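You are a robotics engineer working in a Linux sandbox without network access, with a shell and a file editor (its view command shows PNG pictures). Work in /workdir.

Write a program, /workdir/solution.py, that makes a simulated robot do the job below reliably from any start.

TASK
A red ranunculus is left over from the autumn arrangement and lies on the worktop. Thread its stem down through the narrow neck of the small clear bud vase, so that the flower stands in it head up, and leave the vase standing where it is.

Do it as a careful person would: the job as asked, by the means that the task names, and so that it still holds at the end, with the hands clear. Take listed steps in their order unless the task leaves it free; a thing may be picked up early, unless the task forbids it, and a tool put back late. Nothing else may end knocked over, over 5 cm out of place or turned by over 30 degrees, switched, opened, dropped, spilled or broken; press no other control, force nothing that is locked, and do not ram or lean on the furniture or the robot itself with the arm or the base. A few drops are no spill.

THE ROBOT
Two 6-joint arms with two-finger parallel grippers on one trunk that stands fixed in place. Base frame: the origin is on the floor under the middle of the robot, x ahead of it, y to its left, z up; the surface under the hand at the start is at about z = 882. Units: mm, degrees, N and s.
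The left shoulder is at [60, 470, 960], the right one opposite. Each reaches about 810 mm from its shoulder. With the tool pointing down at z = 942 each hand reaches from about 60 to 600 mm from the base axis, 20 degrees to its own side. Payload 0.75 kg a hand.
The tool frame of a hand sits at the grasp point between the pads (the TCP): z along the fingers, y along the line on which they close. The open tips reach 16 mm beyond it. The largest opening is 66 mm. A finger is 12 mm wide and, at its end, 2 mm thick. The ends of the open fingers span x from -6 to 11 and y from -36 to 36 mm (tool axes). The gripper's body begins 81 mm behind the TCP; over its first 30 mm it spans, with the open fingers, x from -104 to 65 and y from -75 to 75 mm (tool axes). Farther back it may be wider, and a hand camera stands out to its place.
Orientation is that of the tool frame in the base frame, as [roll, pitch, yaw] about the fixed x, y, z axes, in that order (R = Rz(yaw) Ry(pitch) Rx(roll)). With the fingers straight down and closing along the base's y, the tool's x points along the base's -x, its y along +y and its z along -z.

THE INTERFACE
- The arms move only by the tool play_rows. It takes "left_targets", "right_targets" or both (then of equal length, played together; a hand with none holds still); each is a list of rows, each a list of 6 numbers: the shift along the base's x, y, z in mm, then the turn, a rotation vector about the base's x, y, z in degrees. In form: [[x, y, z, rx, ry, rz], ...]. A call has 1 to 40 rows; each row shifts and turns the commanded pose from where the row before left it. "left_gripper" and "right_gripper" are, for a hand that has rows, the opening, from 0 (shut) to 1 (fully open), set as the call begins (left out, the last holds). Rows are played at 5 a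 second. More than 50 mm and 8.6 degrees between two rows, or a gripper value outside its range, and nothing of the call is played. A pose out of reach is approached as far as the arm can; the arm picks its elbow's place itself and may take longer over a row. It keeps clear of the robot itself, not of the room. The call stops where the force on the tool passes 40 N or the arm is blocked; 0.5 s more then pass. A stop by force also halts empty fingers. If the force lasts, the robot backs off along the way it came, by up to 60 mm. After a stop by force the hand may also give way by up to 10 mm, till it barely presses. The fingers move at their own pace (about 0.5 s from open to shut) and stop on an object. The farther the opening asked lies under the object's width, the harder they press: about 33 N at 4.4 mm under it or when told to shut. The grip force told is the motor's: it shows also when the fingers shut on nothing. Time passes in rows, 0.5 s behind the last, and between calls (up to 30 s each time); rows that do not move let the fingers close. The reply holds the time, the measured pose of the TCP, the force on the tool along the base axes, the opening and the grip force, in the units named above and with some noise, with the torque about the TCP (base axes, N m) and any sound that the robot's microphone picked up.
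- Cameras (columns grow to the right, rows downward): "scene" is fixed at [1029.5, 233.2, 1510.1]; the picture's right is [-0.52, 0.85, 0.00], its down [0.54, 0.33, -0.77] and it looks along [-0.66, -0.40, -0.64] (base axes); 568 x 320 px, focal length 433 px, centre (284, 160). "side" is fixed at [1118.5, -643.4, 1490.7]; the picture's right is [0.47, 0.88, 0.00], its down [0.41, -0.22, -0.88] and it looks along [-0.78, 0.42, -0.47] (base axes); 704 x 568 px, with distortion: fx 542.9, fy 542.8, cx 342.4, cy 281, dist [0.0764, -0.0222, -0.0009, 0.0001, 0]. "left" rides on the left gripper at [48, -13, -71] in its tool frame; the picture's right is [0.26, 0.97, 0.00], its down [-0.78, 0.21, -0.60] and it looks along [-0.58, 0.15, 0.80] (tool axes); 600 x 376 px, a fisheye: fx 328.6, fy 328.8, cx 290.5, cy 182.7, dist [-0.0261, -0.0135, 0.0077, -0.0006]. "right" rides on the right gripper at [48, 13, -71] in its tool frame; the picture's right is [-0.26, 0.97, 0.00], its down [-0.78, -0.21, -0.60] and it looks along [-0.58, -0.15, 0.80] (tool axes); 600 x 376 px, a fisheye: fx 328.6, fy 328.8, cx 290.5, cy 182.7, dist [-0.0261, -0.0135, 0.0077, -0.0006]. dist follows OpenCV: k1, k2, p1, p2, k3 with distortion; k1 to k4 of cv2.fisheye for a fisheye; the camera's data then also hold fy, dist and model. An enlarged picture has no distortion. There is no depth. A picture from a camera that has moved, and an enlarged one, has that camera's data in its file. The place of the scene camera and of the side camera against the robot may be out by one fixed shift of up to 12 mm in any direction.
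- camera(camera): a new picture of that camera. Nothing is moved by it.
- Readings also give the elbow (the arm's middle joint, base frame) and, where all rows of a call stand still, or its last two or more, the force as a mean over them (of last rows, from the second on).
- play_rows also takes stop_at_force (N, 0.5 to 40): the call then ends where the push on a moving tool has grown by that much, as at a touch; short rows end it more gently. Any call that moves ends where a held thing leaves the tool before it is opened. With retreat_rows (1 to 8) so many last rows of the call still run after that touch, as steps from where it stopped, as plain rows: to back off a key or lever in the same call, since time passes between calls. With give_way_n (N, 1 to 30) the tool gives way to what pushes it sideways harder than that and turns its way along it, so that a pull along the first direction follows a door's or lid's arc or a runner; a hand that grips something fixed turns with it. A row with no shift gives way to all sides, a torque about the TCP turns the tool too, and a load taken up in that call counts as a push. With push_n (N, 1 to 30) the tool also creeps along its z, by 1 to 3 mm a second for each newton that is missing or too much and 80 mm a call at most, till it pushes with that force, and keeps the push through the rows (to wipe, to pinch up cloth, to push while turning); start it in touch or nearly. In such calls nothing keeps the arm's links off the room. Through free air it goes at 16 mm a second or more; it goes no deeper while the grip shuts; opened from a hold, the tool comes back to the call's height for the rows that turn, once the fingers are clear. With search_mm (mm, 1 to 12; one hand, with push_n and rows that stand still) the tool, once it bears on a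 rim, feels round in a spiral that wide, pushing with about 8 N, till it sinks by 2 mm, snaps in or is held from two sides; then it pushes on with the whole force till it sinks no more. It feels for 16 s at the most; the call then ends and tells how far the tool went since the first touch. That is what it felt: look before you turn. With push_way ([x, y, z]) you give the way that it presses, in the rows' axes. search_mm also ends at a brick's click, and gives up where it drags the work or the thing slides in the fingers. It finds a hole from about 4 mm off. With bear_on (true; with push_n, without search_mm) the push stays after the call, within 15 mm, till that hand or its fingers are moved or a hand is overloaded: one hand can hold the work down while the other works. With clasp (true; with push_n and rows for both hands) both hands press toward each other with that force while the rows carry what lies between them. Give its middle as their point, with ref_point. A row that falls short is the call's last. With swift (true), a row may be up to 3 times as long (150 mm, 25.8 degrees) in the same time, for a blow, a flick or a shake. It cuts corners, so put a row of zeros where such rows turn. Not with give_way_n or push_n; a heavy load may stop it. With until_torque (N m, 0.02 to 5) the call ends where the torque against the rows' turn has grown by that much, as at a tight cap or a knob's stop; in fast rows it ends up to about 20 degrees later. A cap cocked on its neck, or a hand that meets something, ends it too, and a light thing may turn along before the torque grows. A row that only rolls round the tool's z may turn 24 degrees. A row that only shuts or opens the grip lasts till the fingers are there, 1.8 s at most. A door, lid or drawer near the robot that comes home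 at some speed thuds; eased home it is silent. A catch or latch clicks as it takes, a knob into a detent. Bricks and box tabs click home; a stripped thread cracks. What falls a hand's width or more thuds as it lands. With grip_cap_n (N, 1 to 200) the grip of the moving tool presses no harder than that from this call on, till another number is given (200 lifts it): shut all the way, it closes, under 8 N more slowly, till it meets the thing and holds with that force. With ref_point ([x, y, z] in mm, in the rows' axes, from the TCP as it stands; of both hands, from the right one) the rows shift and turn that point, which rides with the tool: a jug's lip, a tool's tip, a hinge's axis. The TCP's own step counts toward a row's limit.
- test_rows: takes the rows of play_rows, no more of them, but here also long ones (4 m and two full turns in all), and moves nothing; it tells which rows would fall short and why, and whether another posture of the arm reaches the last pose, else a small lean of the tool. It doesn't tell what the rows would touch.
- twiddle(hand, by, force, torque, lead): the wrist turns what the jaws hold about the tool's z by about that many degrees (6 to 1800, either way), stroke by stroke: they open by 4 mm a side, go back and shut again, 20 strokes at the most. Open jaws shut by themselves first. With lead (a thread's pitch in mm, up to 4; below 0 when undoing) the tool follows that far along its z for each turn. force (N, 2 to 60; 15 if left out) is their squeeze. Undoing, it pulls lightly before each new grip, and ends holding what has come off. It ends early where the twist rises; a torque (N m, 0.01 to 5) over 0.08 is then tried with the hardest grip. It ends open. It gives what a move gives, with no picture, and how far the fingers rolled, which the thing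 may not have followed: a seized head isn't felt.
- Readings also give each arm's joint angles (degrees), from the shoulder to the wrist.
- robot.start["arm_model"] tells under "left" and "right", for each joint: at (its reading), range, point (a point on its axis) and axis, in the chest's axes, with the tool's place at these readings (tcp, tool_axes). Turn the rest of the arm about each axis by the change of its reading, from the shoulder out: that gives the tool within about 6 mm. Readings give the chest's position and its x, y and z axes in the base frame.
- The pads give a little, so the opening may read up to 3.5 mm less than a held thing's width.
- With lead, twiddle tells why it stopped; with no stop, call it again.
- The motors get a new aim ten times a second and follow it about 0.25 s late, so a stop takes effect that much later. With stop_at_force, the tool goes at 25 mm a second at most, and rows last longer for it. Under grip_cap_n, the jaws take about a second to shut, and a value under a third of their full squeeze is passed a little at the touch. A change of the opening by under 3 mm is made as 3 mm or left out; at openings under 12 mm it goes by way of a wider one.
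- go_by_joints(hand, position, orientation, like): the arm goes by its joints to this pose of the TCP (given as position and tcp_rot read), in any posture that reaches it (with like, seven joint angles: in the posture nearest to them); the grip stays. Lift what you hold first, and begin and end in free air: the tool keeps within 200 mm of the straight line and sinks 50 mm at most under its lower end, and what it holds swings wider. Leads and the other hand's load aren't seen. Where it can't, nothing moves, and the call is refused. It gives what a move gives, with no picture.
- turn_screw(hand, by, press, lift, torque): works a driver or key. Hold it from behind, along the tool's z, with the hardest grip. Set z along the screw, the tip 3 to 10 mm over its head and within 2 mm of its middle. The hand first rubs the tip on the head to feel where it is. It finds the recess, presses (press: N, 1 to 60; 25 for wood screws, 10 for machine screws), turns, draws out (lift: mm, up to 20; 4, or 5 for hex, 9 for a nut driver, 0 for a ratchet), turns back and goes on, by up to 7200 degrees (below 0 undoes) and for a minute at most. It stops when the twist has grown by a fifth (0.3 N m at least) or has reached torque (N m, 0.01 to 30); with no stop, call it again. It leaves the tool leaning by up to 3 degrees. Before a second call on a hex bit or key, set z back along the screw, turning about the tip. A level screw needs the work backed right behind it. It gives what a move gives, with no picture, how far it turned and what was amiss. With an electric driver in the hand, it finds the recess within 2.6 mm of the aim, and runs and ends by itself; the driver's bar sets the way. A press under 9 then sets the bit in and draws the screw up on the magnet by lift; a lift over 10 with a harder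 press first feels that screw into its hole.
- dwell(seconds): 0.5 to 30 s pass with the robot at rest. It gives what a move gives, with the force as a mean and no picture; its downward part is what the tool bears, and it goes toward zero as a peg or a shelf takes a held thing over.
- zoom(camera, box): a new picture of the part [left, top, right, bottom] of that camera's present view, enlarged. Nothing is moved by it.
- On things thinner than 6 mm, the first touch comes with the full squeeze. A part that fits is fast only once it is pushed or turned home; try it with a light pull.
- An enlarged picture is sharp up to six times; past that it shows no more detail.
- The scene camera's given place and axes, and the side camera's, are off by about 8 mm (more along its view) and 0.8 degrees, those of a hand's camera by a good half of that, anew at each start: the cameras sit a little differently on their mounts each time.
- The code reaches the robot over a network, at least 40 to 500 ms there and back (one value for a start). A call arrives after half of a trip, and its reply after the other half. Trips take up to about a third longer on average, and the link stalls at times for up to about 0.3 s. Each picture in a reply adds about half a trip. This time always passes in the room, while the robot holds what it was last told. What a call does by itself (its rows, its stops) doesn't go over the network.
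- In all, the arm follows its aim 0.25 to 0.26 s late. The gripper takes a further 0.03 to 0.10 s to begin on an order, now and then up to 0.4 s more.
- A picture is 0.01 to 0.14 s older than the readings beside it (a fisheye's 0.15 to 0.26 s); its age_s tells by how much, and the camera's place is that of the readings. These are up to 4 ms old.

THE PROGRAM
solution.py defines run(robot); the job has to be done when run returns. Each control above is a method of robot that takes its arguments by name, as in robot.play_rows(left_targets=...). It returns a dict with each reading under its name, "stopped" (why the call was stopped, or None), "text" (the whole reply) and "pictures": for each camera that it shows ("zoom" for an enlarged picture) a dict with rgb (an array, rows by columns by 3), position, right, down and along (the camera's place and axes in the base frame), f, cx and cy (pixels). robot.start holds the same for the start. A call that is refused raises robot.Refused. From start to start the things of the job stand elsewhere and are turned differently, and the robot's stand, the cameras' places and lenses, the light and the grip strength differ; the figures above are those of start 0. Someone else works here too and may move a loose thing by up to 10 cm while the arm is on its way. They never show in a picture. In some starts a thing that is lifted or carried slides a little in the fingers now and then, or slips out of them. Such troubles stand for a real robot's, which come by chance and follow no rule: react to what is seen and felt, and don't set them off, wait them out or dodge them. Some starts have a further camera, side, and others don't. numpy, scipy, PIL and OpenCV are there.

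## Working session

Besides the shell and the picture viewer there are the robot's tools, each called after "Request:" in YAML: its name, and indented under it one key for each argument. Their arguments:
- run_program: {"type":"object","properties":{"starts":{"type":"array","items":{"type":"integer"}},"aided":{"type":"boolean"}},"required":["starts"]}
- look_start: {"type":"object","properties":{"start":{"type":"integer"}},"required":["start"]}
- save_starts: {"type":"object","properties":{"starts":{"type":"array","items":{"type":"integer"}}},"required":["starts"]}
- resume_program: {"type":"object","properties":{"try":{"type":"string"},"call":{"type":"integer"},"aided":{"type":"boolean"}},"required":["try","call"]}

Start 0 reads:
t: 0.0
left_position: [317.5, 157.9, 1078.0]
left_tcp_rot: [179.4, -0.4, 179.9]
left_contact_force: [0.9, -1.3, 0.5]
left_ft_torque: [0.01, 0.0, 0.04]
left_width: 66.0
left_gripper_force: 0.0
left_joint angles: [50.5, 9.6, 0.0, 74.3, 0.0, 96.8, 50.4]
left_elbow: [129.1, 386.0, 1246.1]
right_position: [359.0, -679.6, 1068.3]
right_tcp_rot: [178.7, -1.8, -180.0]
right_contact_force: [0.2, 0.1, 0.0]
right_ft_torque: [0.03, 0.0, 0.01]
right_width: 66.0
right_gripper_force: 0.0
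right_joint angles: [-35.0, 2.6, 0.0, 85.3, 0.0, 94.3, -35.0]
right_elbow: [120.0, -511.9, 1257.0]
chest position: [-0.0, -0.1, 960.0]
chest axes: [[1.0, 0.0, 0.0], [0.0, 1.0, 0.0], [0.0, 0.0, 1.0]]
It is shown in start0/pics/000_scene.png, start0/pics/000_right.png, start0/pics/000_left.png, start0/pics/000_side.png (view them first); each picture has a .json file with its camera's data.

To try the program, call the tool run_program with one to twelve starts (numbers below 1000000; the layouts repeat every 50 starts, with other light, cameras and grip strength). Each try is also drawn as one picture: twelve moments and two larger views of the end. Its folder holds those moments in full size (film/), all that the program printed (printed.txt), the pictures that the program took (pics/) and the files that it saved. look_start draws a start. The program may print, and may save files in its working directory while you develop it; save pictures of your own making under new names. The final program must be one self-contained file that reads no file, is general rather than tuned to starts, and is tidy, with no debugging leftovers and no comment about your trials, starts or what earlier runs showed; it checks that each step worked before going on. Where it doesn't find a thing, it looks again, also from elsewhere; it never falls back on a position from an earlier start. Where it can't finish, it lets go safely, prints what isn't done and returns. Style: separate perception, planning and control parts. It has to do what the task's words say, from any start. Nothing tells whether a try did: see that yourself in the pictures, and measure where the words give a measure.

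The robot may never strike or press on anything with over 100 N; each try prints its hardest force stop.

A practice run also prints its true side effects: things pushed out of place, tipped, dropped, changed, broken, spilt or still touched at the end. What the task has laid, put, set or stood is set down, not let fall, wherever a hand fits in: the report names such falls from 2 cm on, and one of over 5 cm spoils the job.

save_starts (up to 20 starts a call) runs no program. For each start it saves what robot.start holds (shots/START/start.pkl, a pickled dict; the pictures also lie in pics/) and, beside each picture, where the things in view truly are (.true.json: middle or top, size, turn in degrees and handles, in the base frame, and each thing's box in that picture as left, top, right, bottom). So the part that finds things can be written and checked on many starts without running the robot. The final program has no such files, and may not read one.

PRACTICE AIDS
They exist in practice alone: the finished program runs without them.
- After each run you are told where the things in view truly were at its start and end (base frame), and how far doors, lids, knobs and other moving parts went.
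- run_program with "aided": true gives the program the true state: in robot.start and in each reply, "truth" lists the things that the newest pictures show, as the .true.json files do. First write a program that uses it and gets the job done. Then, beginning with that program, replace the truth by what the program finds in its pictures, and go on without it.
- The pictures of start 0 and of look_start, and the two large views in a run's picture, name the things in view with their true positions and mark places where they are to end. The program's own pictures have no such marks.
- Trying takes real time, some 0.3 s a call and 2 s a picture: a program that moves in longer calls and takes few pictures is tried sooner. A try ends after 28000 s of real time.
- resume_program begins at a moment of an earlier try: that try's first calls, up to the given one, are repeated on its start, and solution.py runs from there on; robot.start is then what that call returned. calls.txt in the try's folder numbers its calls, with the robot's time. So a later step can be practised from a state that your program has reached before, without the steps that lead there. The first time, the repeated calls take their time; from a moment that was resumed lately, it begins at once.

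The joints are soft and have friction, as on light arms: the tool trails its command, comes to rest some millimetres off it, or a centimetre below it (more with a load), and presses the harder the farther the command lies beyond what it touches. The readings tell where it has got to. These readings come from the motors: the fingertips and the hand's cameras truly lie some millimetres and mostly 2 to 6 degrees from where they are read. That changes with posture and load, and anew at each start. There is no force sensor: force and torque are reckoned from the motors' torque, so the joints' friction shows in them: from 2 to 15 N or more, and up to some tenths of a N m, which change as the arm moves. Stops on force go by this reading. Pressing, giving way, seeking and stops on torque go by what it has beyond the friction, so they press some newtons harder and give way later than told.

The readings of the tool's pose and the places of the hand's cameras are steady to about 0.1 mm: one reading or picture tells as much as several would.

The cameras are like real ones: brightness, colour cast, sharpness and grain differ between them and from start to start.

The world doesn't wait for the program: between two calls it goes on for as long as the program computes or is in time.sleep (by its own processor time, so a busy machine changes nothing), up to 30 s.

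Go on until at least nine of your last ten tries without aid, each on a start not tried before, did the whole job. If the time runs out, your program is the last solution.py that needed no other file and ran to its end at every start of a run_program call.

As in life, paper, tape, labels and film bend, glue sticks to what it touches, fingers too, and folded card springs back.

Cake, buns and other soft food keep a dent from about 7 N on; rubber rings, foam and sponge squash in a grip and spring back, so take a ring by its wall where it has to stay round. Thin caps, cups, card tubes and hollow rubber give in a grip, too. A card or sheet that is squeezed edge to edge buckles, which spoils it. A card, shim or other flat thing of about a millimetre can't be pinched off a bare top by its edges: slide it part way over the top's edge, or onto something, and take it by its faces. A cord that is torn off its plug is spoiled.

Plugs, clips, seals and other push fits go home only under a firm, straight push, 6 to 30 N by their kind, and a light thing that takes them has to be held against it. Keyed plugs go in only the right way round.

```bash
cd /workdir; ls -laR . | head -50; cat start0/pics/*.json; nproc; free -g; python3 -c "import cv2,scipy,numpy,sys;print(cv2.__version__,scipy.__version__,numpy.__version__,sys.version)"
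```

```text
.:
total 16
drwxr-xr-x  4 agent agent 4096 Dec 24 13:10 .
drwxr-xr-x 22 root  root  4096 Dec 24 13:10 ..
drwxr-xr-x  2 agent agent 4096 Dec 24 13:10 pics
drwxr-xr-x  3 agent agent 4096 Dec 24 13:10 start0

./pics:
total 8
drwxr-xr-x 2 agent agent 4096 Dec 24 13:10 .
drwxr-xr-x 4 agent agent 4096 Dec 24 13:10 ..

./start0:
total 12
drwxr-xr-x 3 agent agent 4096 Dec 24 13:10 .
drwxr-xr-x 4 agent agent 4096 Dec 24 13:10 ..
drwxr-xr-x 2 agent agent 4096 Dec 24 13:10 pics

./start0/pics:
total 1436
drwxr-xr-x 2 agent agent   4096 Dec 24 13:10 .
drwxr-xr-x 3 agent agent   4096 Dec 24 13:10 ..
-rw-r--r-- 1 agent agent    274 Jan  1  1970 000_left.json
-rw-r--r-- 1 agent agent 320313 Jan  1  1970 000_left.png
-rw-r--r-- 1 agent agent    276 Jan  1  1970 000_right.json
-rw-r--r-- 1 agent agent 291823 Jan  1  1970 000_right.png
-rw-r--r-- 1 agent agent    196 Jan  1  1970 000_scene.json
-rw-r--r-- 1 agent agent 291356 Jan  1  1970 000_scene.png
-rw-r--r-- 1 agent agent    276 Jan  1  1970 000_side.json
-rw-r--r-- 1 agent agent 532450 Jan  1  1970 000_side.png
{"position": [269.9, 144.8, 1149.2], "right": [-0.2548, 0.9669, 0.0109], "down": [0.7805, 0.1991, 0.5925], "along": [0.5708, 0.1595, -0.8054], "f": 328.6, "cx": 290.5, "cy": 182.7, "fy": 328.8, "dist": [-0.0261, -0.0135, 0.0077, -0.0006], "model": "fisheye", "age_s": 0.246}{"position": [313.4, -668.7, 1141.4], "right": [0.2571, 0.9663, 0.0122], "down": [0.7942, -0.2185, 0.5671], "along": [0.5507, -0.1361, -0.8235], "f": 328.6, "cx": 290.5, "cy": 182.7, "fy": 328.8, "dist": [-0.0261, -0.0135, 0.0077, -0.0006], "model": "fisheye", "age_s": 0.169}{"position": [1029.5, 233.2, 1510.1], "right": [-0.5209, 0.8536, 0.0], "down": [0.5437, 0.3317, -0.771], "along": [-0.6581, -0.4016, -0.6369], "f": 433.4, "cx": 284.0, "cy":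 160.0, "age_s": 0.104}{"position": [1118.5, -643.4, 1490.7], "right": [0.4723, 0.8814, 0.0], "down": [0.4111, -0.2203, -0.8845], "along": [-0.7796, 0.4178, -0.4665], "f": 542.9, "cx": 342.4, "cy": 281.0, "fy": 542.8, "dist": [0.0764, -0.0222, -0.0009, 0.0001, 0], "model": "radial", "age_s": 0.126}2
               total        used        free      shared  buff/cache   available
Mem:               3           0           3           0           0           3
Swap:              0           0           0
4.12.0 1.16.1 2.3.5 3.13.15 (main, Aug  5 2026, 12:25:43) [GCC 15.3.0]
```

View /workdir/start0/pics/000_scene.png

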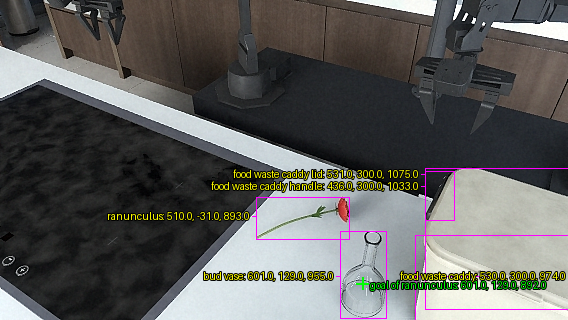

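View /workdir/start0/pics/000_side.png

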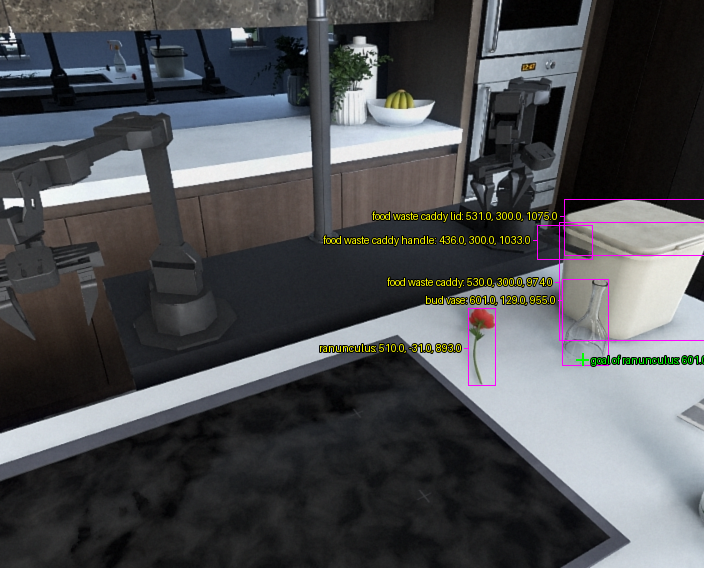

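View /workdir/start0/pics/000_left.png

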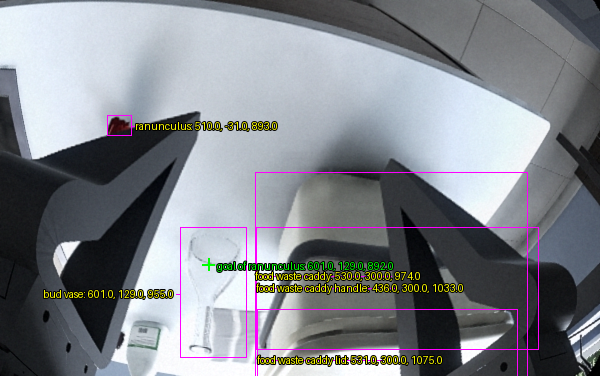

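View /workdir/start0/pics/000_right.png

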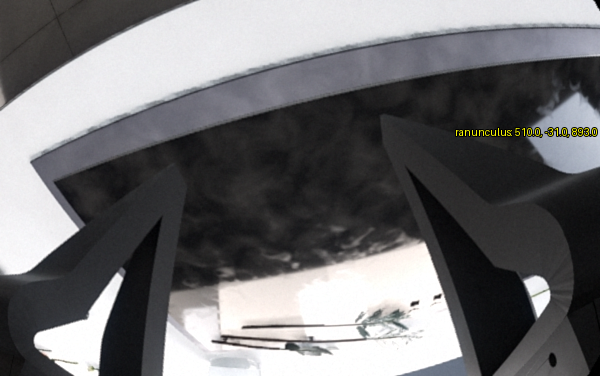

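Request:
save_starts:
  starts: [0,1,2,3,4,5,6,7,8,9,10,11,12,13,14,15,16,17,18,19]

```text
shots/0: start.pkl, pics/000_scene.true.json, pics/000_right.true.json, pics/000_left.true.json, pics/000_side.true.json
shots/1: start.pkl, pics/000_scene.true.json, pics/000_right.true.json, pics/000_left.true.json, pics/000_side.true.json
shots/2: start.pkl, pics/000_scene.true.json, pics/000_right.true.json, pics/000_left.true.json, pics/000_side.true.json
shots/3: start.pkl, pics/000_scene.true.json, pics/000_right.true.json, pics/000_left.true.json, pics/000_side.true.json
shots/4: start.pkl, pics/000_scene.true.json, pics/000_right.true.json, pics/000_left.true.json, pics/000_side.true.json
shots/5: start.pkl, pics/000_scene.true.json, pics/000_right.true.json, pics/000_left.true.json, pics/000_side.true.json
shots/6: start.pkl, pics/000_scene.true.json, pics/000_right.true.json, pics/000_left.true.json, pics/000_side.true.json
shots/7: start.pkl, pics/000_scene.true.json, pics/000_right.true.json, pics/000_left.true.json, pics/000_side.true.json
shots/8: start.pkl, pics/000_scene.true.json, pics/000_right.true.json, pics/000_left.true.json, pics/000_side.true.json
shots/9: start.pkl, pics/000_scene.true.json, pics/000_right.true.json, pics/000_left.true.json, pics/000_side.true.json
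shots/10: start.pkl, pics/000_scene.true.json, pics/000_right.true.json, pics/000_left.true.json, pics/000_side.true.json
shots/11: start.pkl, pics/000_scene.true.json, pics/000_right.true.json, pics/000_left.true.json, pics/000_side.true.json
shots/12: start.pkl, pics/000_scene.true.json, pics/000_right.true.json, pics/000_left.true.json, pics/000_side.true.json
shots/13: start.pkl, pics/000_scene.true.json, pics/000_right.true.json, pics/000_left.true.json, pics/000_side.true.json
shots/14: start.pkl, pics/000_scene.true.json, pics/000_right.true.json, pics/000_left.true.json, pics/000_side.true.json
shots/15: start.pkl, pics/000_scene.true.json, pics/000_right.true.json, pics/000_left.true.json, pics/000_side.true.json
shots/16: start.pkl, pics/000_scene.true.json, pics/000_right.true.json, pics/000_left.true.json, pics/000_side.true.json
shots/17: start.pkl, pics/000_scene.true.json, pics/000_right.true.json, pics/000_left.true.json, pics/000_side.true.json
shots/18: start.pkl, pics/000_scene.true.json, pics/000_right.true.json, pics/000_left.true.json, pics/000_side.true.json
shots/19: start.pkl, pics/000_scene.true.json, pics/000_right.true.json, pics/000_left.true.json, pics/000_side.true.json
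```

```bash
cd /workdir; ls shots/1 shots/1/pics; cat shots/0/pics/*.true.json; echo; python3 -c "
import pickle,pprint
s=pickle.load(open('shots/0/start.pkl','rb'))
for k,v in s.items():
    if k=='pictures':
        for c,p in v.items(): print(c,{a:(b if a!='rgb' else b.shape) for a,b in p.items()})
    else: print(k, pprint.pformat(v))
"
```

```text
shots/1:
pics
start.pkl

shots/1/pics:
000_left.json
000_left.png
000_left.true.json
000_right.json
000_right.png
000_right.true.json
000_scene.json
000_scene.png
000_scene.true.json
000_side.json
000_side.png
000_side.true.json
{"time_s": 0.0, "things": [{"name": "ranunculus", "centre": [510.0, -31.0, 893.0], "size": [46.0, 49.0, 190.0], "yaw": 115.0, "tilt": 83, "foot_top_z": [858.0, 928.0], "box": [107, 115, 131, 135]}, {"name": "bud vase", "top": [601.0, 129.0, 892.0], "size": [47.0, 47.0], "yaw": -36.0}, {"name": "food waste caddy handle", "centre": [436.0, 300.0, 1033.0], "handles": [[403.0, 300.0, 1031.0]], "moves": "turns", "axis": [0.0, 1.0, 0.0], "pivot": [530.0, 300.0, 1040.0], "now": -94.0, "shut_open": [-94.0, 94.0], "box": [256, 227, 538, 349]}, {"name": "food waste caddy lid", "centre": [531.0, 300.0, 1075.0], "handles": [[631.0, 300.0, 1073.0]], "moves": "turns", "axis": [0.0, -1.0, 0.0], "pivot": [435.0, 300.0, 1069.0], "now": -0.0, "shut_open": [0.0, 108.0], "box": [257, 309, 517, 408]}, {"name": "food waste caddy", "centre": [530.0, 300.0, 974.0], "size": [216.0, 190.0, 188.0], "yaw": 90.0, "tilt": 0, "foot_top_z": [880.0, 1068.0], "box": [255, 172, 527, 388]}, {"name": "bud vase", "centre": [601.0, 129.0, 955.0], "size": [69.0, 69.0, 150.0], "yaw": -36.0, "tilt": 0, "foot_top_z": [880.0, 1030.0], "box": [180, 227, 246, 357]}]}{"time_s": 0.0, "things": [{"name": "ranunculus", "centre": [510.0, -31.0, 893.0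], "size": [46.0, 49.0, 190.0], "yaw": 115.0, "tilt": 83, "foot_top_z": [858.0, 928.0], "box": [640, 126, 646, 138]}, {"name": "bud vase", "top": [601.0, 129.0, 892.0], "size": [47.0, 47.0], "yaw": -36.0}, {"name": "food waste caddy handle", "centre": [436.0, 300.0, 1033.0], "handles": [[403.0, 300.0, 1031.0]], "moves": "turns", "axis": [0.0, 1.0, 0.0], "pivot": [530.0, 300.0, 1040.0], "now": -94.0, "shut_open": [-94.0, 94.0]}, {"name": "food waste caddy lid", "centre": [531.0, 300.0, 1075.0], "handles": [[631.0, 300.0, 1073.0]], "moves": "turns", "axis": [0.0, -1.0, 0.0], "pivot": [435.0, 300.0, 1069.0], "now": -0.0, "shut_open": [0.0, 108.0]}, {"name": "food waste caddy", "centre": [530.0, 300.0, 974.0], "size": [216.0, 190.0, 188.0], "yaw": 90.0, "tilt": 0, "foot_top_z": [880.0, 1068.0]}, {"name": "bud vase", "centre": [601.0, 129.0, 955.0], "size": [69.0, 69.0, 150.0], "yaw": -36.0, "tilt": 0, "foot_top_z": [880.0, 1030.0]}]}{"time_s": 0.0, "things": [{"name": "ranunculus", "centre": [510.0, -31.0, 893.0], "size": [46.0, 49.0, 190.0], "yaw": 115.0, "tilt": 83, "foot_top_z": [858.0, 928.0], "box": [256, 197, 349, 239]}, {"name": "bud vase", "top": [601.0, 129.0, 892.0], "size": [47.0, 47.0], "yaw": -36.0}, {"name": "food waste caddy handle", "centre": [436.0, 300.0, 1033.0], "handles": [[403.0, 300.0, 1031.0]], "moves": "turns", "axis": [0.0, 1.0, 0.0], "pivot": [530.0, 300.0, 1040.0], "now": -94.0, "shut_open": [-94.0, 94.0], "box": [425, 171, 454, 220]}, {"name": "food waste caddy lid", "centre": [531.0, 300.0, 1075.0], "handles": [[631.0, 300.0, 1073.0]], "moves": "turns", "axis": [0.0, -1.0, 0.0], "pivot": [435.0, 300.0, 1069.0], "now": -0.0, "shut_open": [0.0, 108.0], "box": [425, 168, 568, 309]}, {"name": "food waste caddy", "centre": [530.0, 300.0, 974.0], "size":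 [216.0, 190.0, 188.0], "yaw": 90.0, "tilt": 0, "foot_top_z": [880.0, 1068.0], "box": [415, 235, 568, 320]}, {"name": "bud vase", "centre": [601.0, 129.0, 955.0], "size": [69.0, 69.0, 150.0], "yaw": -36.0, "tilt": 0, "foot_top_z": [880.0, 1030.0], "box": [340, 231, 386, 318]}]}{"time_s": 0.0, "things": [{"name": "ranunculus", "centre": [510.0, -31.0, 893.0], "size": [46.0, 49.0, 190.0], "yaw": 115.0, "tilt": 83, "foot_top_z": [858.0, 928.0], "box": [468, 308, 495, 385]}, {"name": "bud vase", "top": [601.0, 129.0, 892.0], "size": [47.0, 47.0], "yaw": -36.0}, {"name": "food waste caddy handle", "centre": [436.0, 300.0, 1033.0], "handles": [[403.0, 300.0, 1031.0]], "moves": "turns", "axis": [0.0, 1.0, 0.0], "pivot": [530.0, 300.0, 1040.0], "now": -94.0, "shut_open": [-94.0, 94.0], "box": [537, 225, 592, 259]}, {"name": "food waste caddy lid", "centre": [531.0, 300.0, 1075.0], "handles": [[631.0, 300.0, 1073.0]], "moves": "turns", "axis": [0.0, -1.0, 0.0], "pivot": [435.0, 300.0, 1069.0], "now": -0.0, "shut_open": [0.0, 108.0], "box": [564, 199, 705, 255]}, {"name": "food waste caddy", "centre": [530.0, 300.0, 974.0], "size": [216.0, 190.0, 188.0], "yaw": 90.0, "tilt": 0, "foot_top_z": [880.0, 1068.0], "box": [559, 222, 705, 340]}, {"name": "bud vase", "centre": [601.0, 129.0, 955.0], "size": [69.0, 69.0, 150.0], "yaw": -36.0, "tilt": 0, "foot_top_z": [880.0, 1030.0], "box": [562, 279, 608, 365]}]}
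stopped None
text ('t: 0.0\n'
 'left_position: [317.5, 157.9, 1078.0]\n'
 'left_tcp_rot: [179.4, -0.4, 179.9]\n'
 'left_contact_force: [0.9, -1.3, 0.5]\n'
 'left_ft_torque: [0.01, 0.0, 0.04]\n'
 'left_width: 66.0\n'
 'left_gripper_force: 0.0\n'
 'left_joint angles: [50.5, 9.6, 0.0, 74.3, 0.0, 96.8, 50.4]\n'
 'left_elbow: [129.1, 386.0, 1246.1]\n'
 'right_position: [359.0, -679.6, 1068.3]\n'
 'right_tcp_rot: [178.7, -1.8, -180.0]\n'
 'right_contact_force: [0.2, 0.1, 0.0]\n'
 'right_ft_torque: [0.03, 0.0, 0.01]\n'
 'right_width: 66.0\n'
 'right_gripper_force: 0.0\n'
 'right_joint angles: [-35.0, 2.6, 0.0, 85.3, 0.0, 94.3, -35.0]\n'
 'right_elbow: [120.0, -511.9, 1257.0]\n'
 'chest position: [-0.0, -0.1, 960.0]\n'
 'chest axes: [[1.0, 0.0, 0.0], [0.0, 1.0, 0.0], [0.0, 0.0, 1.0]]')
t 0.0
left_position [317.5, 157.9, 1078.0]
left_tcp_rot [179.4, -0.4, 179.9]
left_contact_force [0.9, -1.3, 0.5]
left_ft_torque [0.01, 0.0, 0.04]
left_width 66.0
left_gripper_force 0.0
left_joint angles [50.5, 9.6, 0.0, 74.3, 0.0, 96.8, 50.4]
left_elbow [129.1, 386.0, 1246.1]
right_position [359.0, -679.6, 1068.3]
right_tcp_rot [178.7, -1.8, -180.0]
right_contact_force [0.2, 0.1, 0.0]
right_ft_torque [0.03, 0.0, 0.01]
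right_width 66.0
right_gripper_force 0.0
right_joint angles [-35.0, 2.6, 0.0, 85.3, 0.0, 94.3, -35.0]
right_elbow [120.0, -511.9, 1257.0]
chest position [-0.0, -0.1, 960.0]
chest axes [[1.0, 0.0, 0.0], [0.0, 1.0, 0.0], [0.0, 0.0, 1.0]]
scene {'position': array([1029.5,  233.2, 1510.1]), 'right': array([-0.5209,  0.8536,  0.    ]), 'down': array([ 0.5437,  0.3317, -0.771 ]), 'along': array([-0.6581, -0.4016, -0.6369]), 'f': 433.4, 'cx': 284.0, 'cy': 160.0, 'age_s': 0.104, 'rgb': (320, 568, 3)}
right {'position': array([ 313.4, -668.7, 1141.4]), 'right': array([0.2571, 0.9663, 0.0122]), 'down': array([ 0.7942, -0.2185,  0.5671]), 'along': array([ 0.5507, -0.1361, -0.8235]), 'f': 328.6, 'cx': 290.5, 'cy': 182.7, 'fy': 328.8, 'dist': array([-0.0261, -0.0135,  0.0077, -0.0006]), 'model': 'fisheye', 'age_s': 0.169, 'rgb': (376, 600, 3)}
left {'position': array([ 269.9,  144.8, 1149.2]), 'right': array([-0.2548,  0.9669,  0.0109]), 'down': array([0.7805, 0.1991, 0.5925]), 'along': array([ 0.5708,  0.1595, -0.8054]), 'f': 328.6, 'cx': 290.5, 'cy': 182.7, 'fy': 328.8, 'dist': array([-0.0261, -0.0135,  0.0077, -0.0006]), 'model': 'fisheye', 'age_s': 0.246, 'rgb': (376, 600, 3)}
side {'position': array([1118.5, -643.4, 1490.7]), 'right': array([0.4723, 0.8814, 0.    ]), 'down': array([ 0.4111, -0.2203, -0.8845]), 'along': array([-0.7796,  0.4178, -0.4665]), 'f': 542.9, 'cx': 342.4, 'cy': 281.0, 'fy': 542.8, 'dist': array([ 0.0764, -0.0222, -0.0009,  0.0001,  0.    ]), 'model': 'radial', 'age_s': 0.126, 'rgb': (568, 704, 3)}
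arm_model {'left': {'at': [50.48, 9.6, 0.0, 74.31, -0.01, 96.81, 50.35],
          'axis': [[0.0, 0.0, -1.0],
                   [0.7714, 0.6364, 0.0],
                   [0.0, 0.0, 0.0],
                   [0.7714, 0.6364, 0.0],
                   [-0.6328, 0.767, -0.1062],
                   [0.7714, 0.6364, 0.0001],
                   [0.0079, -0.0097, 0.9999]],
          'point': [[60.0, 470.0, -48.0],
                    [60.0, 470.0, 0.0],
                    [60.0, 470.0, 0.0],
                    [129.2, 386.1, 285.9],
                    [255.8, 232.7, 307.1],
                    [319.0, 156.0, 317.7],
                    [318.2, 157.0, 213.0]],
          'range': [[-175.0, 175.0],
                    [-104.0, 70.0],
                    [0.0, 0.0],
                    [2.0, 178.0],
                    [-175.0, 175.0],
                    [-105.0, 126.0],
                    [-175.0, 175.0]],
          'slides': [False, False, False, False, False, False, False],
          'tcp': [317.5, 158.0, 118.0],
          'tool_axes': [[-1.0, 0.0014, 0.0071],
                        [0.0014, 1.0, 0.0097],
                        [-0.0071, 0.0097, -0.9999]]},
 'right': {'at': [-35.03, 2.59, 0.0, 85.32, -0.03, 94.34, -35.02],
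           'axis': [[0.0, 0.0, 1.0],
                    [0.574, 0.8189, 0.0],
                    [0.0, 0.0, 0.0],
                    [0.574, 0.8189, 0.0],
                    [0.8183, -0.5736, 0.0366],
                    [0.574, 0.8188, -0.0006],
                    [-0.0323, 0.0219, -0.9992]],
           'point': [[60.0, -470.0, -48.1],
                     [60.0, -470.0, 0.0],
                     [60.0, -470.0, 0.0],
                     [119.8, -511.9, 297.0],
                     [283.5, -626.6, 304.3],
                     [365.3, -684.0, 308.0],
                     [361.9, -681.7, 203.3]],
           'range': [[-175.0, 175.0],
                     [-104.0, 70.0],
                     [0.0, 0.0],
                     [2.0, 178.0],
                     [-175.0, 175.0],
                     [-105.0, 126.0],
                     [-175.0, 175.0]],
           'slides': [False, False, False, False, False, False, False],
           'tcp': [358.9, -679.6, 108.4],
           'tool_axes': [[-0.9995, 0.0007, 0.0316],
                         [0.0014, 0.9998, 0.0219],
                         [-0.0315, 0.0219, -0.9993]]}}
```

Request:
save_starts:
  starts: [20,21,22,23,24,25,26,27,28,29,30,31,32,33,34,35,36,37,38,39]

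```text
shots/20: start.pkl, pics/000_scene.true.json, pics/000_right.true.json, pics/000_left.true.json, pics/000_side.true.json
shots/21: start.pkl, pics/000_scene.true.json, pics/000_right.true.json, pics/000_left.true.json, pics/000_side.true.json
shots/22: start.pkl, pics/000_scene.true.json, pics/000_right.true.json, pics/000_left.true.json, pics/000_side.true.json
shots/23: start.pkl, pics/000_scene.true.json, pics/000_right.true.json, pics/000_left.true.json, pics/000_side.true.json
shots/24: start.pkl, pics/000_scene.true.json, pics/000_right.true.json, pics/000_left.true.json, pics/000_side.true.json
shots/25: start.pkl, pics/000_scene.true.json, pics/000_right.true.json, pics/000_left.true.json, pics/000_side.true.json
shots/26: start.pkl, pics/000_scene.true.json, pics/000_right.true.json, pics/000_left.true.json, pics/000_side.true.json
shots/27: start.pkl, pics/000_scene.true.json, pics/000_right.true.json, pics/000_left.true.json, pics/000_side.true.json
shots/28: start.pkl, pics/000_scene.true.json, pics/000_right.true.json, pics/000_left.true.json, pics/000_side.true.json
shots/29: start.pkl, pics/000_scene.true.json, pics/000_right.true.json, pics/000_left.true.json, pics/000_side.true.json
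shots/30: start.pkl, pics/000_scene.true.json, pics/000_right.true.json, pics/000_left.true.json, pics/000_side.true.json
shots/31: start.pkl, pics/000_scene.true.json, pics/000_right.true.json, pics/000_left.true.json, pics/000_side.true.json
shots/32: start.pkl, pics/000_scene.true.json, pics/000_right.true.json, pics/000_left.true.json, pics/000_side.true.json
shots/33: start.pkl, pics/000_scene.true.json, pics/000_right.true.json, pics/000_left.true.json, pics/000_side.true.json
shots/34: start.pkl, pics/000_scene.true.json, pics/000_right.true.json, pics/000_left.true.json, pics/000_side.true.json
shots/35: start.pkl, pics/000_scene.true.json, pics/000_right.true.json, pics/000_left.true.json, pics/000_side.true.json
shots/36: start.pkl, pics/000_scene.true.json, pics/000_right.true.json, pics/000_left.true.json, pics/000_side.true.json
shots/37: start.pkl, pics/000_scene.true.json, pics/000_right.true.json, pics/000_left.true.json, pics/000_side.true.json
shots/38: start.pkl, pics/000_scene.true.json, pics/000_right.true.json, pics/000_left.true.json, pics/000_side.true.json
shots/39: start.pkl, pics/000_scene.true.json, pics/000_right.true.json, pics/000_left.true.json, pics/000_side.true.json
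```

```bash
cd /workdir; mkdir -p tools view; cat > tools/summ.py <<'E'
import pickle,json,glob,os,numpy as np
for i in sorted(int(d) for d in os.listdir('shots')):
    s=pickle.load(open(f'shots/{i}/start.pkl','rb'))
    th={}
    for f in glob.glob(f'shots/{i}/pics/*.true.json'):
        for t in json.load(open(f))['things']:
            if 'centre' in t:
                th.setdefault(t['name'],t)
                if 'box' in t: th[t['name']].setdefault('cams',[]).append(f.split('_')[-1].split('.')[0][:2])
    r=th.get('ranunculus');v=th.get('bud vase')
    print(i,'F',r and (r['centre'],r['size'],r['yaw'],r['tilt'],r.get('cams')),'V',v and (v['centre'],v['size'],v.get('cams')))
    print('    L',s['left_position'],'R',s['right_position'],'sh',s['arm_model']['left']['point'][1],s['chest position'],list(s['pictures']), s['pictures']['scene']['position'],{k:(t['centre'],t.get('size')) for k,t in th.items() if k not in('ranunculus','bud vase') and 'handle' not in k and 'lid' not in k})
E
python3 tools/summ.py
```

```text
0 F ([510.0, -31.0, 893.0], [46.0, 49.0, 190.0], 115.0, 83, ['si', 'sc', 'ri', 'le']) V ([601.0, 129.0, 955.0], [69.0, 69.0, 150.0], ['si', 'sc', 'le'])
    L [317.5, 157.9, 1078.0] R [359.0, -679.6, 1068.3] sh [60.0, 470.0, 0.0] [-0.0, -0.1, 960.0] ['scene', 'right', 'left', 'side'] [1029.5  233.2 1510.1] {'food waste caddy': ([530.0, 300.0, 974.0], [216.0, 190.0, 188.0])}
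1 F ([460.0, -31.0, 893.0], [46.0, 49.0, 190.0], 115.0, 83, ['si', 'sc', 'ri', 'le']) V ([468.0, 131.0, 955.0], [69.0, 69.0, 150.0], ['si', 'sc', 'ri', 'le'])
    L [309.0, 174.4, 1078.7] R [279.6, -77.3, 1078.3] sh [60.0, 470.0, 0.0] [-0.2, -0.0, 959.8] ['scene', 'right', 'left', 'side'] [ 257.4 -512.1 1496. ] {'food waste caddy': ([480.0, 300.0, 974.0], [216.0, 190.0, 188.0])}
2 F ([460.0, 19.0, 893.0], [46.0, 49.0, 190.0], 115.0, 83, ['si', 'sc', 'le']) V ([359.0, 161.0, 955.0], [69.0, 69.0, 150.0], ['si', 'sc', 'le'])
    L [341.8, 242.3, 1079.0] R [387.1, -631.6, 1063.5] sh [60.0, 470.0, 0.0] [-0.0, -0.1, 959.9] ['scene', 'right', 'left', 'side'] [ 116.9 -772.1 1663.4] {'food waste caddy': ([480.0, 350.0, 974.0], [216.0, 190.0, 188.0]), 'woody acacia branch': ([764.0, -675.0, 890.0], [33.0, 58.0, 295.0])}
3 F ([510.0, -81.0, 893.0], [46.0, 49.0, 190.0], 115.0, 83, ['si', 'sc', 'ri', 'le']) V ([626.0, 68.0, 955.0], [69.0, 69.0, 150.0], ['si', 'sc', 'le'])
    L [312.2, 167.6, 1078.4] R [334.7, -709.9, 1068.0] sh [60.0, 470.0, 0.0] [0.2, 0.0, 959.9] ['scene', 'right', 'left', 'side'] [ 374.7  257.9 1760. ] {'food waste caddy': ([530.0, 250.0, 974.0], [216.0, 190.0, 188.0])}
4 F ([460.0, -81.0, 893.0], [46.0, 49.0, 190.0], 115.0, 83, ['si', 'sc', 'le']) V ([511.0, 82.0, 955.0], [69.0, 69.0, 150.0], ['si', 'sc', 'le'])
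    L [312.1, 167.9, 1078.8] R [340.5, -703.6, 1063.9] sh [60.0, 470.0, 0.0] [0.1, -0.1, 960.0] ['scene', 'right', 'left', 'side'] [ 386.6 -816.9 1723.2] {'food waste caddy': ([480.0, 250.0, 974.0], [216.0, 190.0, 188.0])}
5 F ([460.0, -31.0, 893.0], [46.0, 49.0, 190.0], 115.0, 83, ['si', 'sc', 'ri']) V ([438.0, 122.0, 955.0], [69.0, 69.0, 150.0], ['si', 'sc', 'ri', 'le'])
    L [257.3, 134.5, 1122.3] R [281.8, -67.0, 1076.9] sh [60.0, 470.0, 0.0] [-0.0, -0.1, 959.8] ['scene', 'right', 'left', 'side'] [ 926.6  161.4 1428.9] {'food waste caddy': ([480.0, 300.0, 974.0], [216.0, 190.0, 188.0])}
6 F ([460.0, 19.0, 893.0], [46.0, 49.0, 190.0], 115.0, 83, ['si', 'sc', 'ri', 'le']) V ([353.0, 168.0, 955.0], [69.0, 69.0, 150.0], ['si', 'sc', 'ri', 'le'])
    L [363.7, 310.8, 1078.7] R [284.7, -56.0, 1077.8] sh [60.0, 470.0, 0.0] [0.0, -0.0, 960.0] ['scene', 'right', 'left', 'side'] [ 744.5  479.5 1559.8] {'food waste caddy': ([480.0, 350.0, 974.0], [216.0, 190.0, 188.0])}
7 F ([460.0, -31.0, 893.0], [46.0, 49.0, 190.0], 115.0, 83, ['si', 'sc', 'ri', 'le']) V ([481.0, 106.0, 955.0], [69.0, 69.0, 150.0], ['si', 'sc', 'ri', 'le'])
    L [312.1, 167.8, 1078.9] R [279.5, -77.0, 1078.0] sh [60.0, 470.0, 0.0] [-0.0, 0.2, 959.9] ['scene', 'right', 'left', 'side'] [ 805.2  230.7 1552.6] {'food waste caddy': ([480.0, 300.0, 974.0], [216.0, 190.0, 188.0])}
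8 F ([460.0, -31.0, 893.0], [46.0, 49.0, 190.0], 115.0, 83, ['si', 'sc', 'ri', 'le']) V ([407.0, 114.0, 955.0], [69.0, 69.0, 150.0], ['si', 'sc', 'ri', 'le'])
    L [295.6, 195.6, 1119.5] R [272.9, -97.4, 1077.2] sh [60.0, 470.0, 0.0] [-0.0, 0.1, 960.2] ['scene', 'right', 'left', 'side'] [ 619.  -480.5 1456.6] {'food waste caddy': ([480.0, 300.0, 974.0], [216.0, 190.0, 188.0])}
9 F ([460.0, 19.0, 893.0], [46.0, 49.0, 190.0], 115.0, 83, ['si', 'sc', 'le']) V ([354.0, 182.0, 955.0], [69.0, 69.0, 150.0], ['si', 'sc', 'le'])
    L [281.6, 215.0, 1131.7] R [391.5, -622.5, 1064.6] sh [60.0, 470.0, 0.0] [0.0, 0.0, 960.1] ['scene', 'right', 'left', 'side'] [ 193.4 -720.  1747.9] {'food waste caddy': ([480.0, 350.0, 974.0], [216.0, 190.0, 188.0]), 'woody acacia branch': ([765.0, -675.0, 890.0], [33.0, 58.0, 295.0])}
10 F ([460.0, -31.0, 893.0], [46.0, 49.0, 190.0], 115.0, 83, ['si', 'sc', 'ri', 'le']) V ([429.0, 113.0, 955.0], [69.0, 69.0, 150.0], ['si', 'sc', 'ri', 'le'])
    L [287.1, 208.5, 1132.4] R [278.5, -81.4, 1076.9] sh [60.0, 470.0, 0.0] [0.1, -0.0, 960.0] ['scene', 'right', 'left', 'side'] [ 849.4  273.5 1515.5] {'food waste caddy': ([480.0, 300.0, 974.0], [216.0, 190.0, 188.0])}
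11 F ([510.0, 19.0, 893.0], [46.0, 49.0, 190.0], 115.0, 83, ['si', 'sc', 'le']) V ([495.0, 166.0, 955.0], [69.0, 69.0, 150.0], ['si', 'sc', 'le'])
    L [316.9, 273.8, 1139.2] R [378.7, -647.4, 1063.3] sh [60.0, 470.0, 0.0] [-0.1, -0.0, 959.9] ['scene', 'right', 'left', 'side'] [ 976.2  270.  1592.2] {'food waste caddy': ([530.0, 350.0, 974.0], [216.0, 190.0, 188.0])}
12 F ([460.0, -81.0, 893.0], [46.0, 49.0, 190.0], 115.0, 83, ['si', 'sc', 'ri', 'le']) V ([344.0, 77.0, 955.0], [69.0, 69.0, 150.0], ['si', 'sc', 'ri', 'le'])
    L [301.7, 185.7, 1077.9] R [273.8, -94.6, 1117.1] sh [60.0, 470.0, 0.0] [0.2, 0.0, 960.0] ['scene', 'right', 'left', 'side'] [ 698.1  267.9 1642.3] {'food waste caddy': ([480.0, 250.0, 974.0], [216.0, 190.0, 188.0])}
13 F ([460.0, -81.0, 893.0], [46.0, 49.0, 190.0], 115.0, 83, ['si', 'sc', 'ri']) V ([496.0, 56.0, 955.0], [69.0, 69.0, 150.0], ['si', 'sc', 'le'])
    L [272.5, 99.5, 1077.8] R [259.0, -130.5, 1115.1] sh [60.0, 470.0, 0.0] [-0.1, 0.1, 960.0] ['scene', 'right', 'left', 'side'] [ 918.3  168.8 1411.9] {'food waste caddy': ([480.0, 250.0, 974.0], [216.0, 190.0, 188.0])}
14 F ([510.0, -81.0, 893.0], [46.0, 49.0, 190.0], 115.0, 83, ['si', 'sc', 'le']) V ([507.0, 71.0, 955.0], [69.0, 69.0, 150.0], ['si', 'sc', 'le'])
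    L [259.2, 131.0, 1123.5] R [336.3, -707.6, 1064.7] sh [60.0, 470.0, 0.0] [-0.2, -0.0, 959.9] ['scene', 'right', 'left', 'side'] [ 769.3 -874.1 1592.3] {'food waste caddy': ([530.0, 250.0, 974.0], [216.0, 190.0, 188.0])}
15 F ([460.0, 19.0, 893.0], [46.0, 49.0, 190.0], 115.0, 83, ['si', 'sc', 'ri', 'le']) V ([469.0, 158.0, 955.0], [69.0, 69.0, 150.0], ['si', 'sc', 'ri', 'le'])
    L [334.3, 251.0, 1078.5] R [287.6, -37.6, 1077.0] sh [60.0, 470.0, 0.0] [-0.0, 0.1, 960.1] ['scene', 'right', 'left', 'side'] [ 706.  -404.1 1421. ] {'food waste caddy': ([480.0, 350.0, 974.0], [216.0, 190.0, 188.0])}
16 F ([510.0, -31.0, 893.0], [46.0, 49.0, 190.0], 115.0, 83, ['si', 'sc', 'le']) V ([573.0, 116.0, 955.0], [69.0, 69.0, 150.0], ['si', 'sc', 'le'])
    L [300.5, 187.9, 1079.4] R [356.7, -681.7, 1064.9] sh [60.0, 470.0, 0.0] [0.1, 0.0, 959.9] ['scene', 'right', 'left', 'side'] [ 905.  -828.3 1477.7] {'food waste caddy': ([530.0, 300.0, 974.0], [216.0, 190.0, 188.0])}
17 F ([460.0, 19.0, 893.0], [46.0, 49.0, 190.0], 115.0, 83, ['si', 'sc', 'ri', 'le']) V ([376.0, 157.0, 955.0], [69.0, 69.0, 150.0], ['si', 'sc', 'ri', 'le'])
    L [331.2, 255.9, 1078.9] R [289.9, -18.7, 1076.3] sh [60.0, 470.0, 0.0] [-0.0, -0.0, 960.0] ['scene', 'right', 'left', 'side'] [ 704.   401.7 1598.8] {'food waste caddy': ([480.0, 350.0, 974.0], [216.0, 190.0, 188.0])}
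18 F ([460.0, -31.0, 893.0], [46.0, 49.0, 190.0], 115.0, 83, ['si', 'sc', 'ri', 'le']) V ([512.0, 125.0, 955.0], [69.0, 69.0, 150.0], ['si', 'sc', 'ri', 'le'])
    L [304.7, 182.0, 1134.2] R [275.9, -89.6, 1077.2] sh [60.0, 470.0, 0.0] [0.2, -0.0, 960.0] ['scene', 'right', 'left', 'side'] [ 808.  -144.8 1564.1] {'food waste caddy': ([480.0, 300.0, 974.0], [216.0, 190.0, 188.0])}
19 F ([460.0, -31.0, 893.0], [46.0, 49.0, 190.0], 115.0, 83, ['si', 'sc', 'ri', 'le']) V ([419.0, 117.0, 955.0], [69.0, 69.0, 150.0], ['si', 'sc', 'ri', 'le'])
    L [331.0, 256.4, 1079.1] R [277.7, -83.3, 1078.1] sh [60.0, 470.0, 0.0] [0.1, -0.1, 959.9] ['scene', 'right', 'left', 'side'] [ 666.6 -301.  1597.3] {'food waste caddy': ([480.0, 300.0, 974.0], [216.0, 190.0, 188.0])}
20 F ([460.0, -81.0, 893.0], [46.0, 49.0, 190.0], 115.0, 83, ['si', 'sc', 'ri', 'le']) V ([527.0, 66.0, 955.0], [69.0, 69.0, 150.0], ['si', 'sc', 'ri', 'le'])
    L [305.4, 179.9, 1078.6] R [277.5, -84.6, 1077.5] sh [60.0, 470.0, 0.0] [0.1, 0.1, 959.9] ['scene', 'right', 'left', 'side'] [ 835.7  394.8 1426.7] {'food waste caddy': ([480.0, 250.0, 974.0], [216.0, 190.0, 188.0])}
21 F ([460.0, 19.0, 893.0], [46.0, 49.0, 190.0], 115.0, 83, ['si', 'sc', 'ri', 'le']) V ([470.0, 171.0, 955.0], [69.0, 69.0, 150.0], ['si', 'sc', 'ri', 'le'])
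    L [326.4, 261.3, 1108.6] R [287.1, -41.9, 1076.8] sh [60.0, 470.0, 0.0] [0.0, 0.0, 960.0] ['scene', 'right', 'left', 'side'] [ 702.3 -364.7 1471.5] {'food waste caddy': ([480.0, 350.0, 974.0], [216.0, 190.0, 188.0])}
22 F ([460.0, -81.0, 893.0], [46.0, 49.0, 190.0], 115.0, 83, ['si', 'sc', 'ri', 'le']) V ([483.0, 85.0, 955.0], [69.0, 69.0, 150.0], ['si', 'sc', 'ri', 'le'])
    L [304.1, 181.7, 1078.8] R [262.6, -123.8, 1077.9] sh [60.0, 470.0, 0.0] [-0.0, -0.0, 960.2] ['scene', 'right', 'left', 'side'] [ 237.3 -750.5 1802.1] {'food waste caddy': ([480.0, 250.0, 974.0], [216.0, 190.0, 188.0])}
23 F ([510.0, -31.0, 893.0], [46.0, 49.0, 190.0], 115.0, 83, ['si', 'sc']) V ([549.0, 108.0, 955.0], [69.0, 69.0, 150.0], ['si', 'sc', 'le'])
    L [292.9, 198.7, 1114.2] R [356.3, -683.2, 1066.8] sh [60.0, 470.0, 0.0] [0.1, -0.1, 960.0] ['scene', 'right', 'left', 'side'] [ 998.8 -613.  1597.1] {'food waste caddy': ([530.0, 300.0, 974.0], [216.0, 190.0, 188.0])}
24 F ([460.0, 19.0, 893.0], [46.0, 49.0, 190.0], 115.0, 83, ['si', 'sc', 'ri', 'le']) V ([391.0, 166.0, 955.0], [69.0, 69.0, 150.0], ['si', 'sc', 'ri', 'le'])
    L [344.7, 238.6, 1078.3] R [289.8, -19.3, 1077.0] sh [60.0, 470.0, 0.0] [-0.1, -0.1, 959.9] ['scene', 'right', 'left', 'side'] [ 944.8 -551.9 1656.9] {'food waste caddy': ([480.0, 350.0, 974.0], [216.0, 190.0, 188.0])}
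25 F ([510.0, 19.0, 893.0], [46.0, 49.0, 190.0], 115.0, 83, ['si', 'sc', 'le']) V ([609.0, 179.0, 955.0], [69.0, 69.0, 150.0], ['si', 'sc', 'le'])
    L [305.1, 179.7, 1079.1] R [376.3, -652.3, 1064.0] sh [60.0, 470.0, 0.0] [0.0, 0.1, 960.1] ['scene', 'right', 'left', 'side'] [ 976.2 -606.  1675.2] {'food waste caddy': ([530.0, 350.0, 974.0], [216.0, 190.0, 188.0])}
26 F ([460.0, -31.0, 893.0], [46.0, 49.0, 190.0], 115.0, 83, ['si', 'sc', 'le']) V ([429.0, 125.0, 955.0], [69.0, 69.0, 150.0], ['si', 'sc', 'le'])
    L [303.1, 183.7, 1078.7] R [364.8, -671.0, 1064.6] sh [60.0, 470.0, 0.0] [-0.1, -0.0, 959.9] ['scene', 'right', 'left', 'side'] [ 892.3  264.9 1498. ] {'food waste caddy': ([480.0, 300.0, 974.0], [216.0, 190.0, 188.0]), 'woody acacia branch': ([764.0, -725.0, 890.0], [33.0, 58.0, 295.0])}
27 F ([460.0, -31.0, 893.0], [46.0, 49.0, 190.0], 115.0, 83, ['si', 'sc', 'ri', 'le']) V ([497.0, 133.0, 955.0], [69.0, 69.0, 150.0], ['si', 'sc', 'ri', 'le'])
    L [348.4, 231.6, 1078.6] R [284.1, -58.3, 1077.0] sh [60.0, 470.0, 0.0] [-0.3, 0.2, 960.0] ['scene', 'right', 'left', 'side'] [ 618.1 -451.9 1488.7] {'food waste caddy': ([480.0, 300.0, 974.0], [216.0, 190.0, 188.0])}
28 F ([510.0, -81.0, 893.0], [46.0, 49.0, 190.0], 115.0, 83, ['si', 'sc', 'ri']) V ([399.0, 72.0, 955.0], [69.0, 69.0, 150.0], ['si', 'sc', 'le'])
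    L [304.2, 181.0, 1078.6] R [338.3, -706.3, 1067.9] sh [60.0, 470.0, 0.0] [0.0, 0.0, 959.9] ['scene', 'right', 'left', 'side'] [-110.9  237.8 1594.7] {'food waste caddy': ([530.0, 250.0, 974.0], [216.0, 190.0, 188.0])}
29 F ([460.0, -81.0, 893.0], [46.0, 49.0, 190.0], 115.0, 83, ['si', 'sc', 'ri', 'le']) V ([573.0, 63.0, 955.0], [69.0, 69.0, 150.0], ['si', 'sc', 'le'])
    L [265.6, 117.6, 1077.9] R [269.5, -107.3, 1078.5] sh [60.0, 470.0, 0.0] [-0.1, 0.1, 959.9] ['scene', 'right', 'left', 'side'] [ 733.3  404.6 1506.3] {'food waste caddy': ([480.0, 250.0, 974.0], [216.0, 190.0, 188.0])}
30 F ([460.0, -81.0, 893.0], [46.0, 49.0, 190.0], 115.0, 83, ['si', 'sc', 'ri']) V ([459.0, 79.0, 955.0], [69.0, 69.0, 150.0], ['si', 'sc', 'ri', 'le'])
    L [265.8, 117.4, 1078.3] R [267.9, -111.3, 1078.0] sh [60.0, 470.0, 0.0] [0.0, -0.1, 960.2] ['scene', 'right', 'left', 'side'] [ 114.3 -546.8 1464.1] {'food waste caddy': ([480.0, 250.0, 974.0], [216.0, 190.0, 188.0])}
31 F ([460.0, 19.0, 893.0], [46.0, 49.0, 190.0], 115.0, 83, ['si', 'sc', 'ri', 'le']) V ([449.0, 177.0, 955.0], [69.0, 69.0, 150.0], ['si', 'sc', 'ri', 'le'])
    L [322.3, 267.4, 1078.8] R [289.3, -25.1, 1076.2] sh [60.0, 470.0, 0.0] [-0.1, -0.1, 959.9] ['scene', 'right', 'left', 'side'] [ 230.9 -479.5 1452.1] {'food waste caddy': ([480.0, 350.0, 974.0], [216.0, 190.0, 188.0])}
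32 F ([460.0, 19.0, 893.0], [46.0, 49.0, 190.0], 115.0, 83, ['si', 'sc', 'ri', 'le']) V ([326.0, 174.0, 955.0], [69.0, 69.0, 150.0], ['si', 'sc', 'ri', 'le'])
    L [297.9, 294.3, 1180.7] R [289.1, -26.9, 1077.2] sh [60.0, 470.0, 0.0] [-0.1, 0.0, 960.0] ['scene', 'right', 'left', 'side'] [ 845.8  298.9 1551.7] {'food waste caddy': ([480.0, 350.0, 974.0], [216.0, 190.0, 188.0])}
33 F ([510.0, -81.0, 893.0], [46.0, 49.0, 190.0], 115.0, 83, ['si', 'sc']) V ([593.0, 67.0, 955.0], [69.0, 69.0, 150.0], ['si', 'sc', 'le'])
    L [268.6, 109.8, 1078.5] R [335.6, -710.1, 1087.1] sh [60.0, 470.0, 0.0] [-0.1, -0.0, 960.1] ['scene', 'right', 'left', 'side'] [ -91.8 -893.8 2019. ] {'food waste caddy': ([530.0, 250.0, 974.0], [216.0, 190.0, 188.0])}
34 F ([460.0, -31.0, 893.0], [46.0, 49.0, 190.0], 115.0, 83, ['si', 'sc', 'ri', 'le']) V ([559.0, 117.0, 955.0], [69.0, 69.0, 150.0], ['si', 'sc', 'le'])
    L [354.2, 223.4, 1078.8] R [279.1, -80.0, 1077.3] sh [60.0, 470.0, 0.0] [-0.1, 0.1, 960.1] ['scene', 'right', 'left', 'side'] [1237.   244.1 1631. ] {'food waste caddy': ([480.0, 300.0, 974.0], [216.0, 190.0, 188.0])}
35 F ([460.0, 19.0, 893.0], [46.0, 49.0, 190.0], 115.0, 83, ['si', 'sc', 'ri', 'le']) V ([499.0, 154.0, 955.0], [69.0, 69.0, 150.0], ['si', 'sc', 'le'])
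    L [302.6, 184.9, 1128.0] R [289.8, -18.6, 1076.4] sh [60.0, 470.0, 0.0] [-0.1, 0.1, 960.0] ['scene', 'right', 'left', 'side'] [1012.4 -575.9 1555.7] {'food waste caddy': ([480.0, 350.0, 974.0], [216.0, 190.0, 188.0])}
36 F ([460.0, 19.0, 893.0], [46.0, 49.0, 190.0], 115.0, 83, ['si', 'sc', 'ri', 'le']) V ([511.0, 194.0, 955.0], [69.0, 69.0, 150.0], ['si', 'sc', 'ri', 'le'])
    L [344.1, 296.2, 1120.0] R [288.2, -31.6, 1077.4] sh [60.0, 470.0, 0.0] [-0.1, 0.1, 960.0] ['scene', 'right', 'left', 'side'] [ 652.1 -360.6 1511.1] {'food waste caddy': ([480.0, 350.0, 974.0], [216.0, 190.0, 188.0])}
37 F ([460.0, -31.0, 893.0], [46.0, 49.0, 190.0], 115.0, 83, ['si', 'sc', 'ri', 'le']) V ([374.0, 121.0, 955.0], [69.0, 69.0, 150.0], ['si', 'sc', 'ri', 'le'])
    L [366.0, 251.9, 1078.7] R [275.8, -89.1, 1077.4] sh [60.0, 470.0, 0.0] [0.1, 0.0, 959.8] ['scene', 'right', 'left', 'side'] [ 890.1   -2.1 1535.9] {'food waste caddy': ([480.0, 300.0, 974.0], [216.0, 190.0, 188.0])}
38 F ([460.0, 19.0, 893.0], [46.0, 49.0, 190.0], 115.0, 83, ['si', 'sc', 'ri', 'le']) V ([363.0, 158.0, 955.0], [69.0, 69.0, 150.0], ['si', 'sc', 'ri', 'le'])
    L [335.7, 249.7, 1078.3] R [289.8, -13.8, 1076.0] sh [60.0, 470.0, 0.0] [-0.1, 0.1, 959.8] ['scene', 'right', 'left', 'side'] [ -40.1  300.7 1638.5] {'food waste caddy': ([480.0, 350.0, 974.0], [216.0, 190.0, 188.0])}
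39 F ([460.0, -31.0, 893.0], [46.0, 49.0, 190.0], 115.0, 83, ['si', 'sc', 'ri', 'le']) V ([534.0, 126.0, 955.0], [69.0, 69.0, 150.0], ['si', 'sc', 'le'])
    L [305.1, 181.1, 1078.6] R [286.3, -48.1, 1077.0] sh [60.0, 470.0, 0.0] [-0.0, 0.1, 960.1] ['scene', 'right', 'left', 'side'] [ 777.4 -405.5 1410.8] {'food waste caddy': ([480.0, 300.0, 974.0], [216.0, 190.0, 188.0])}
```

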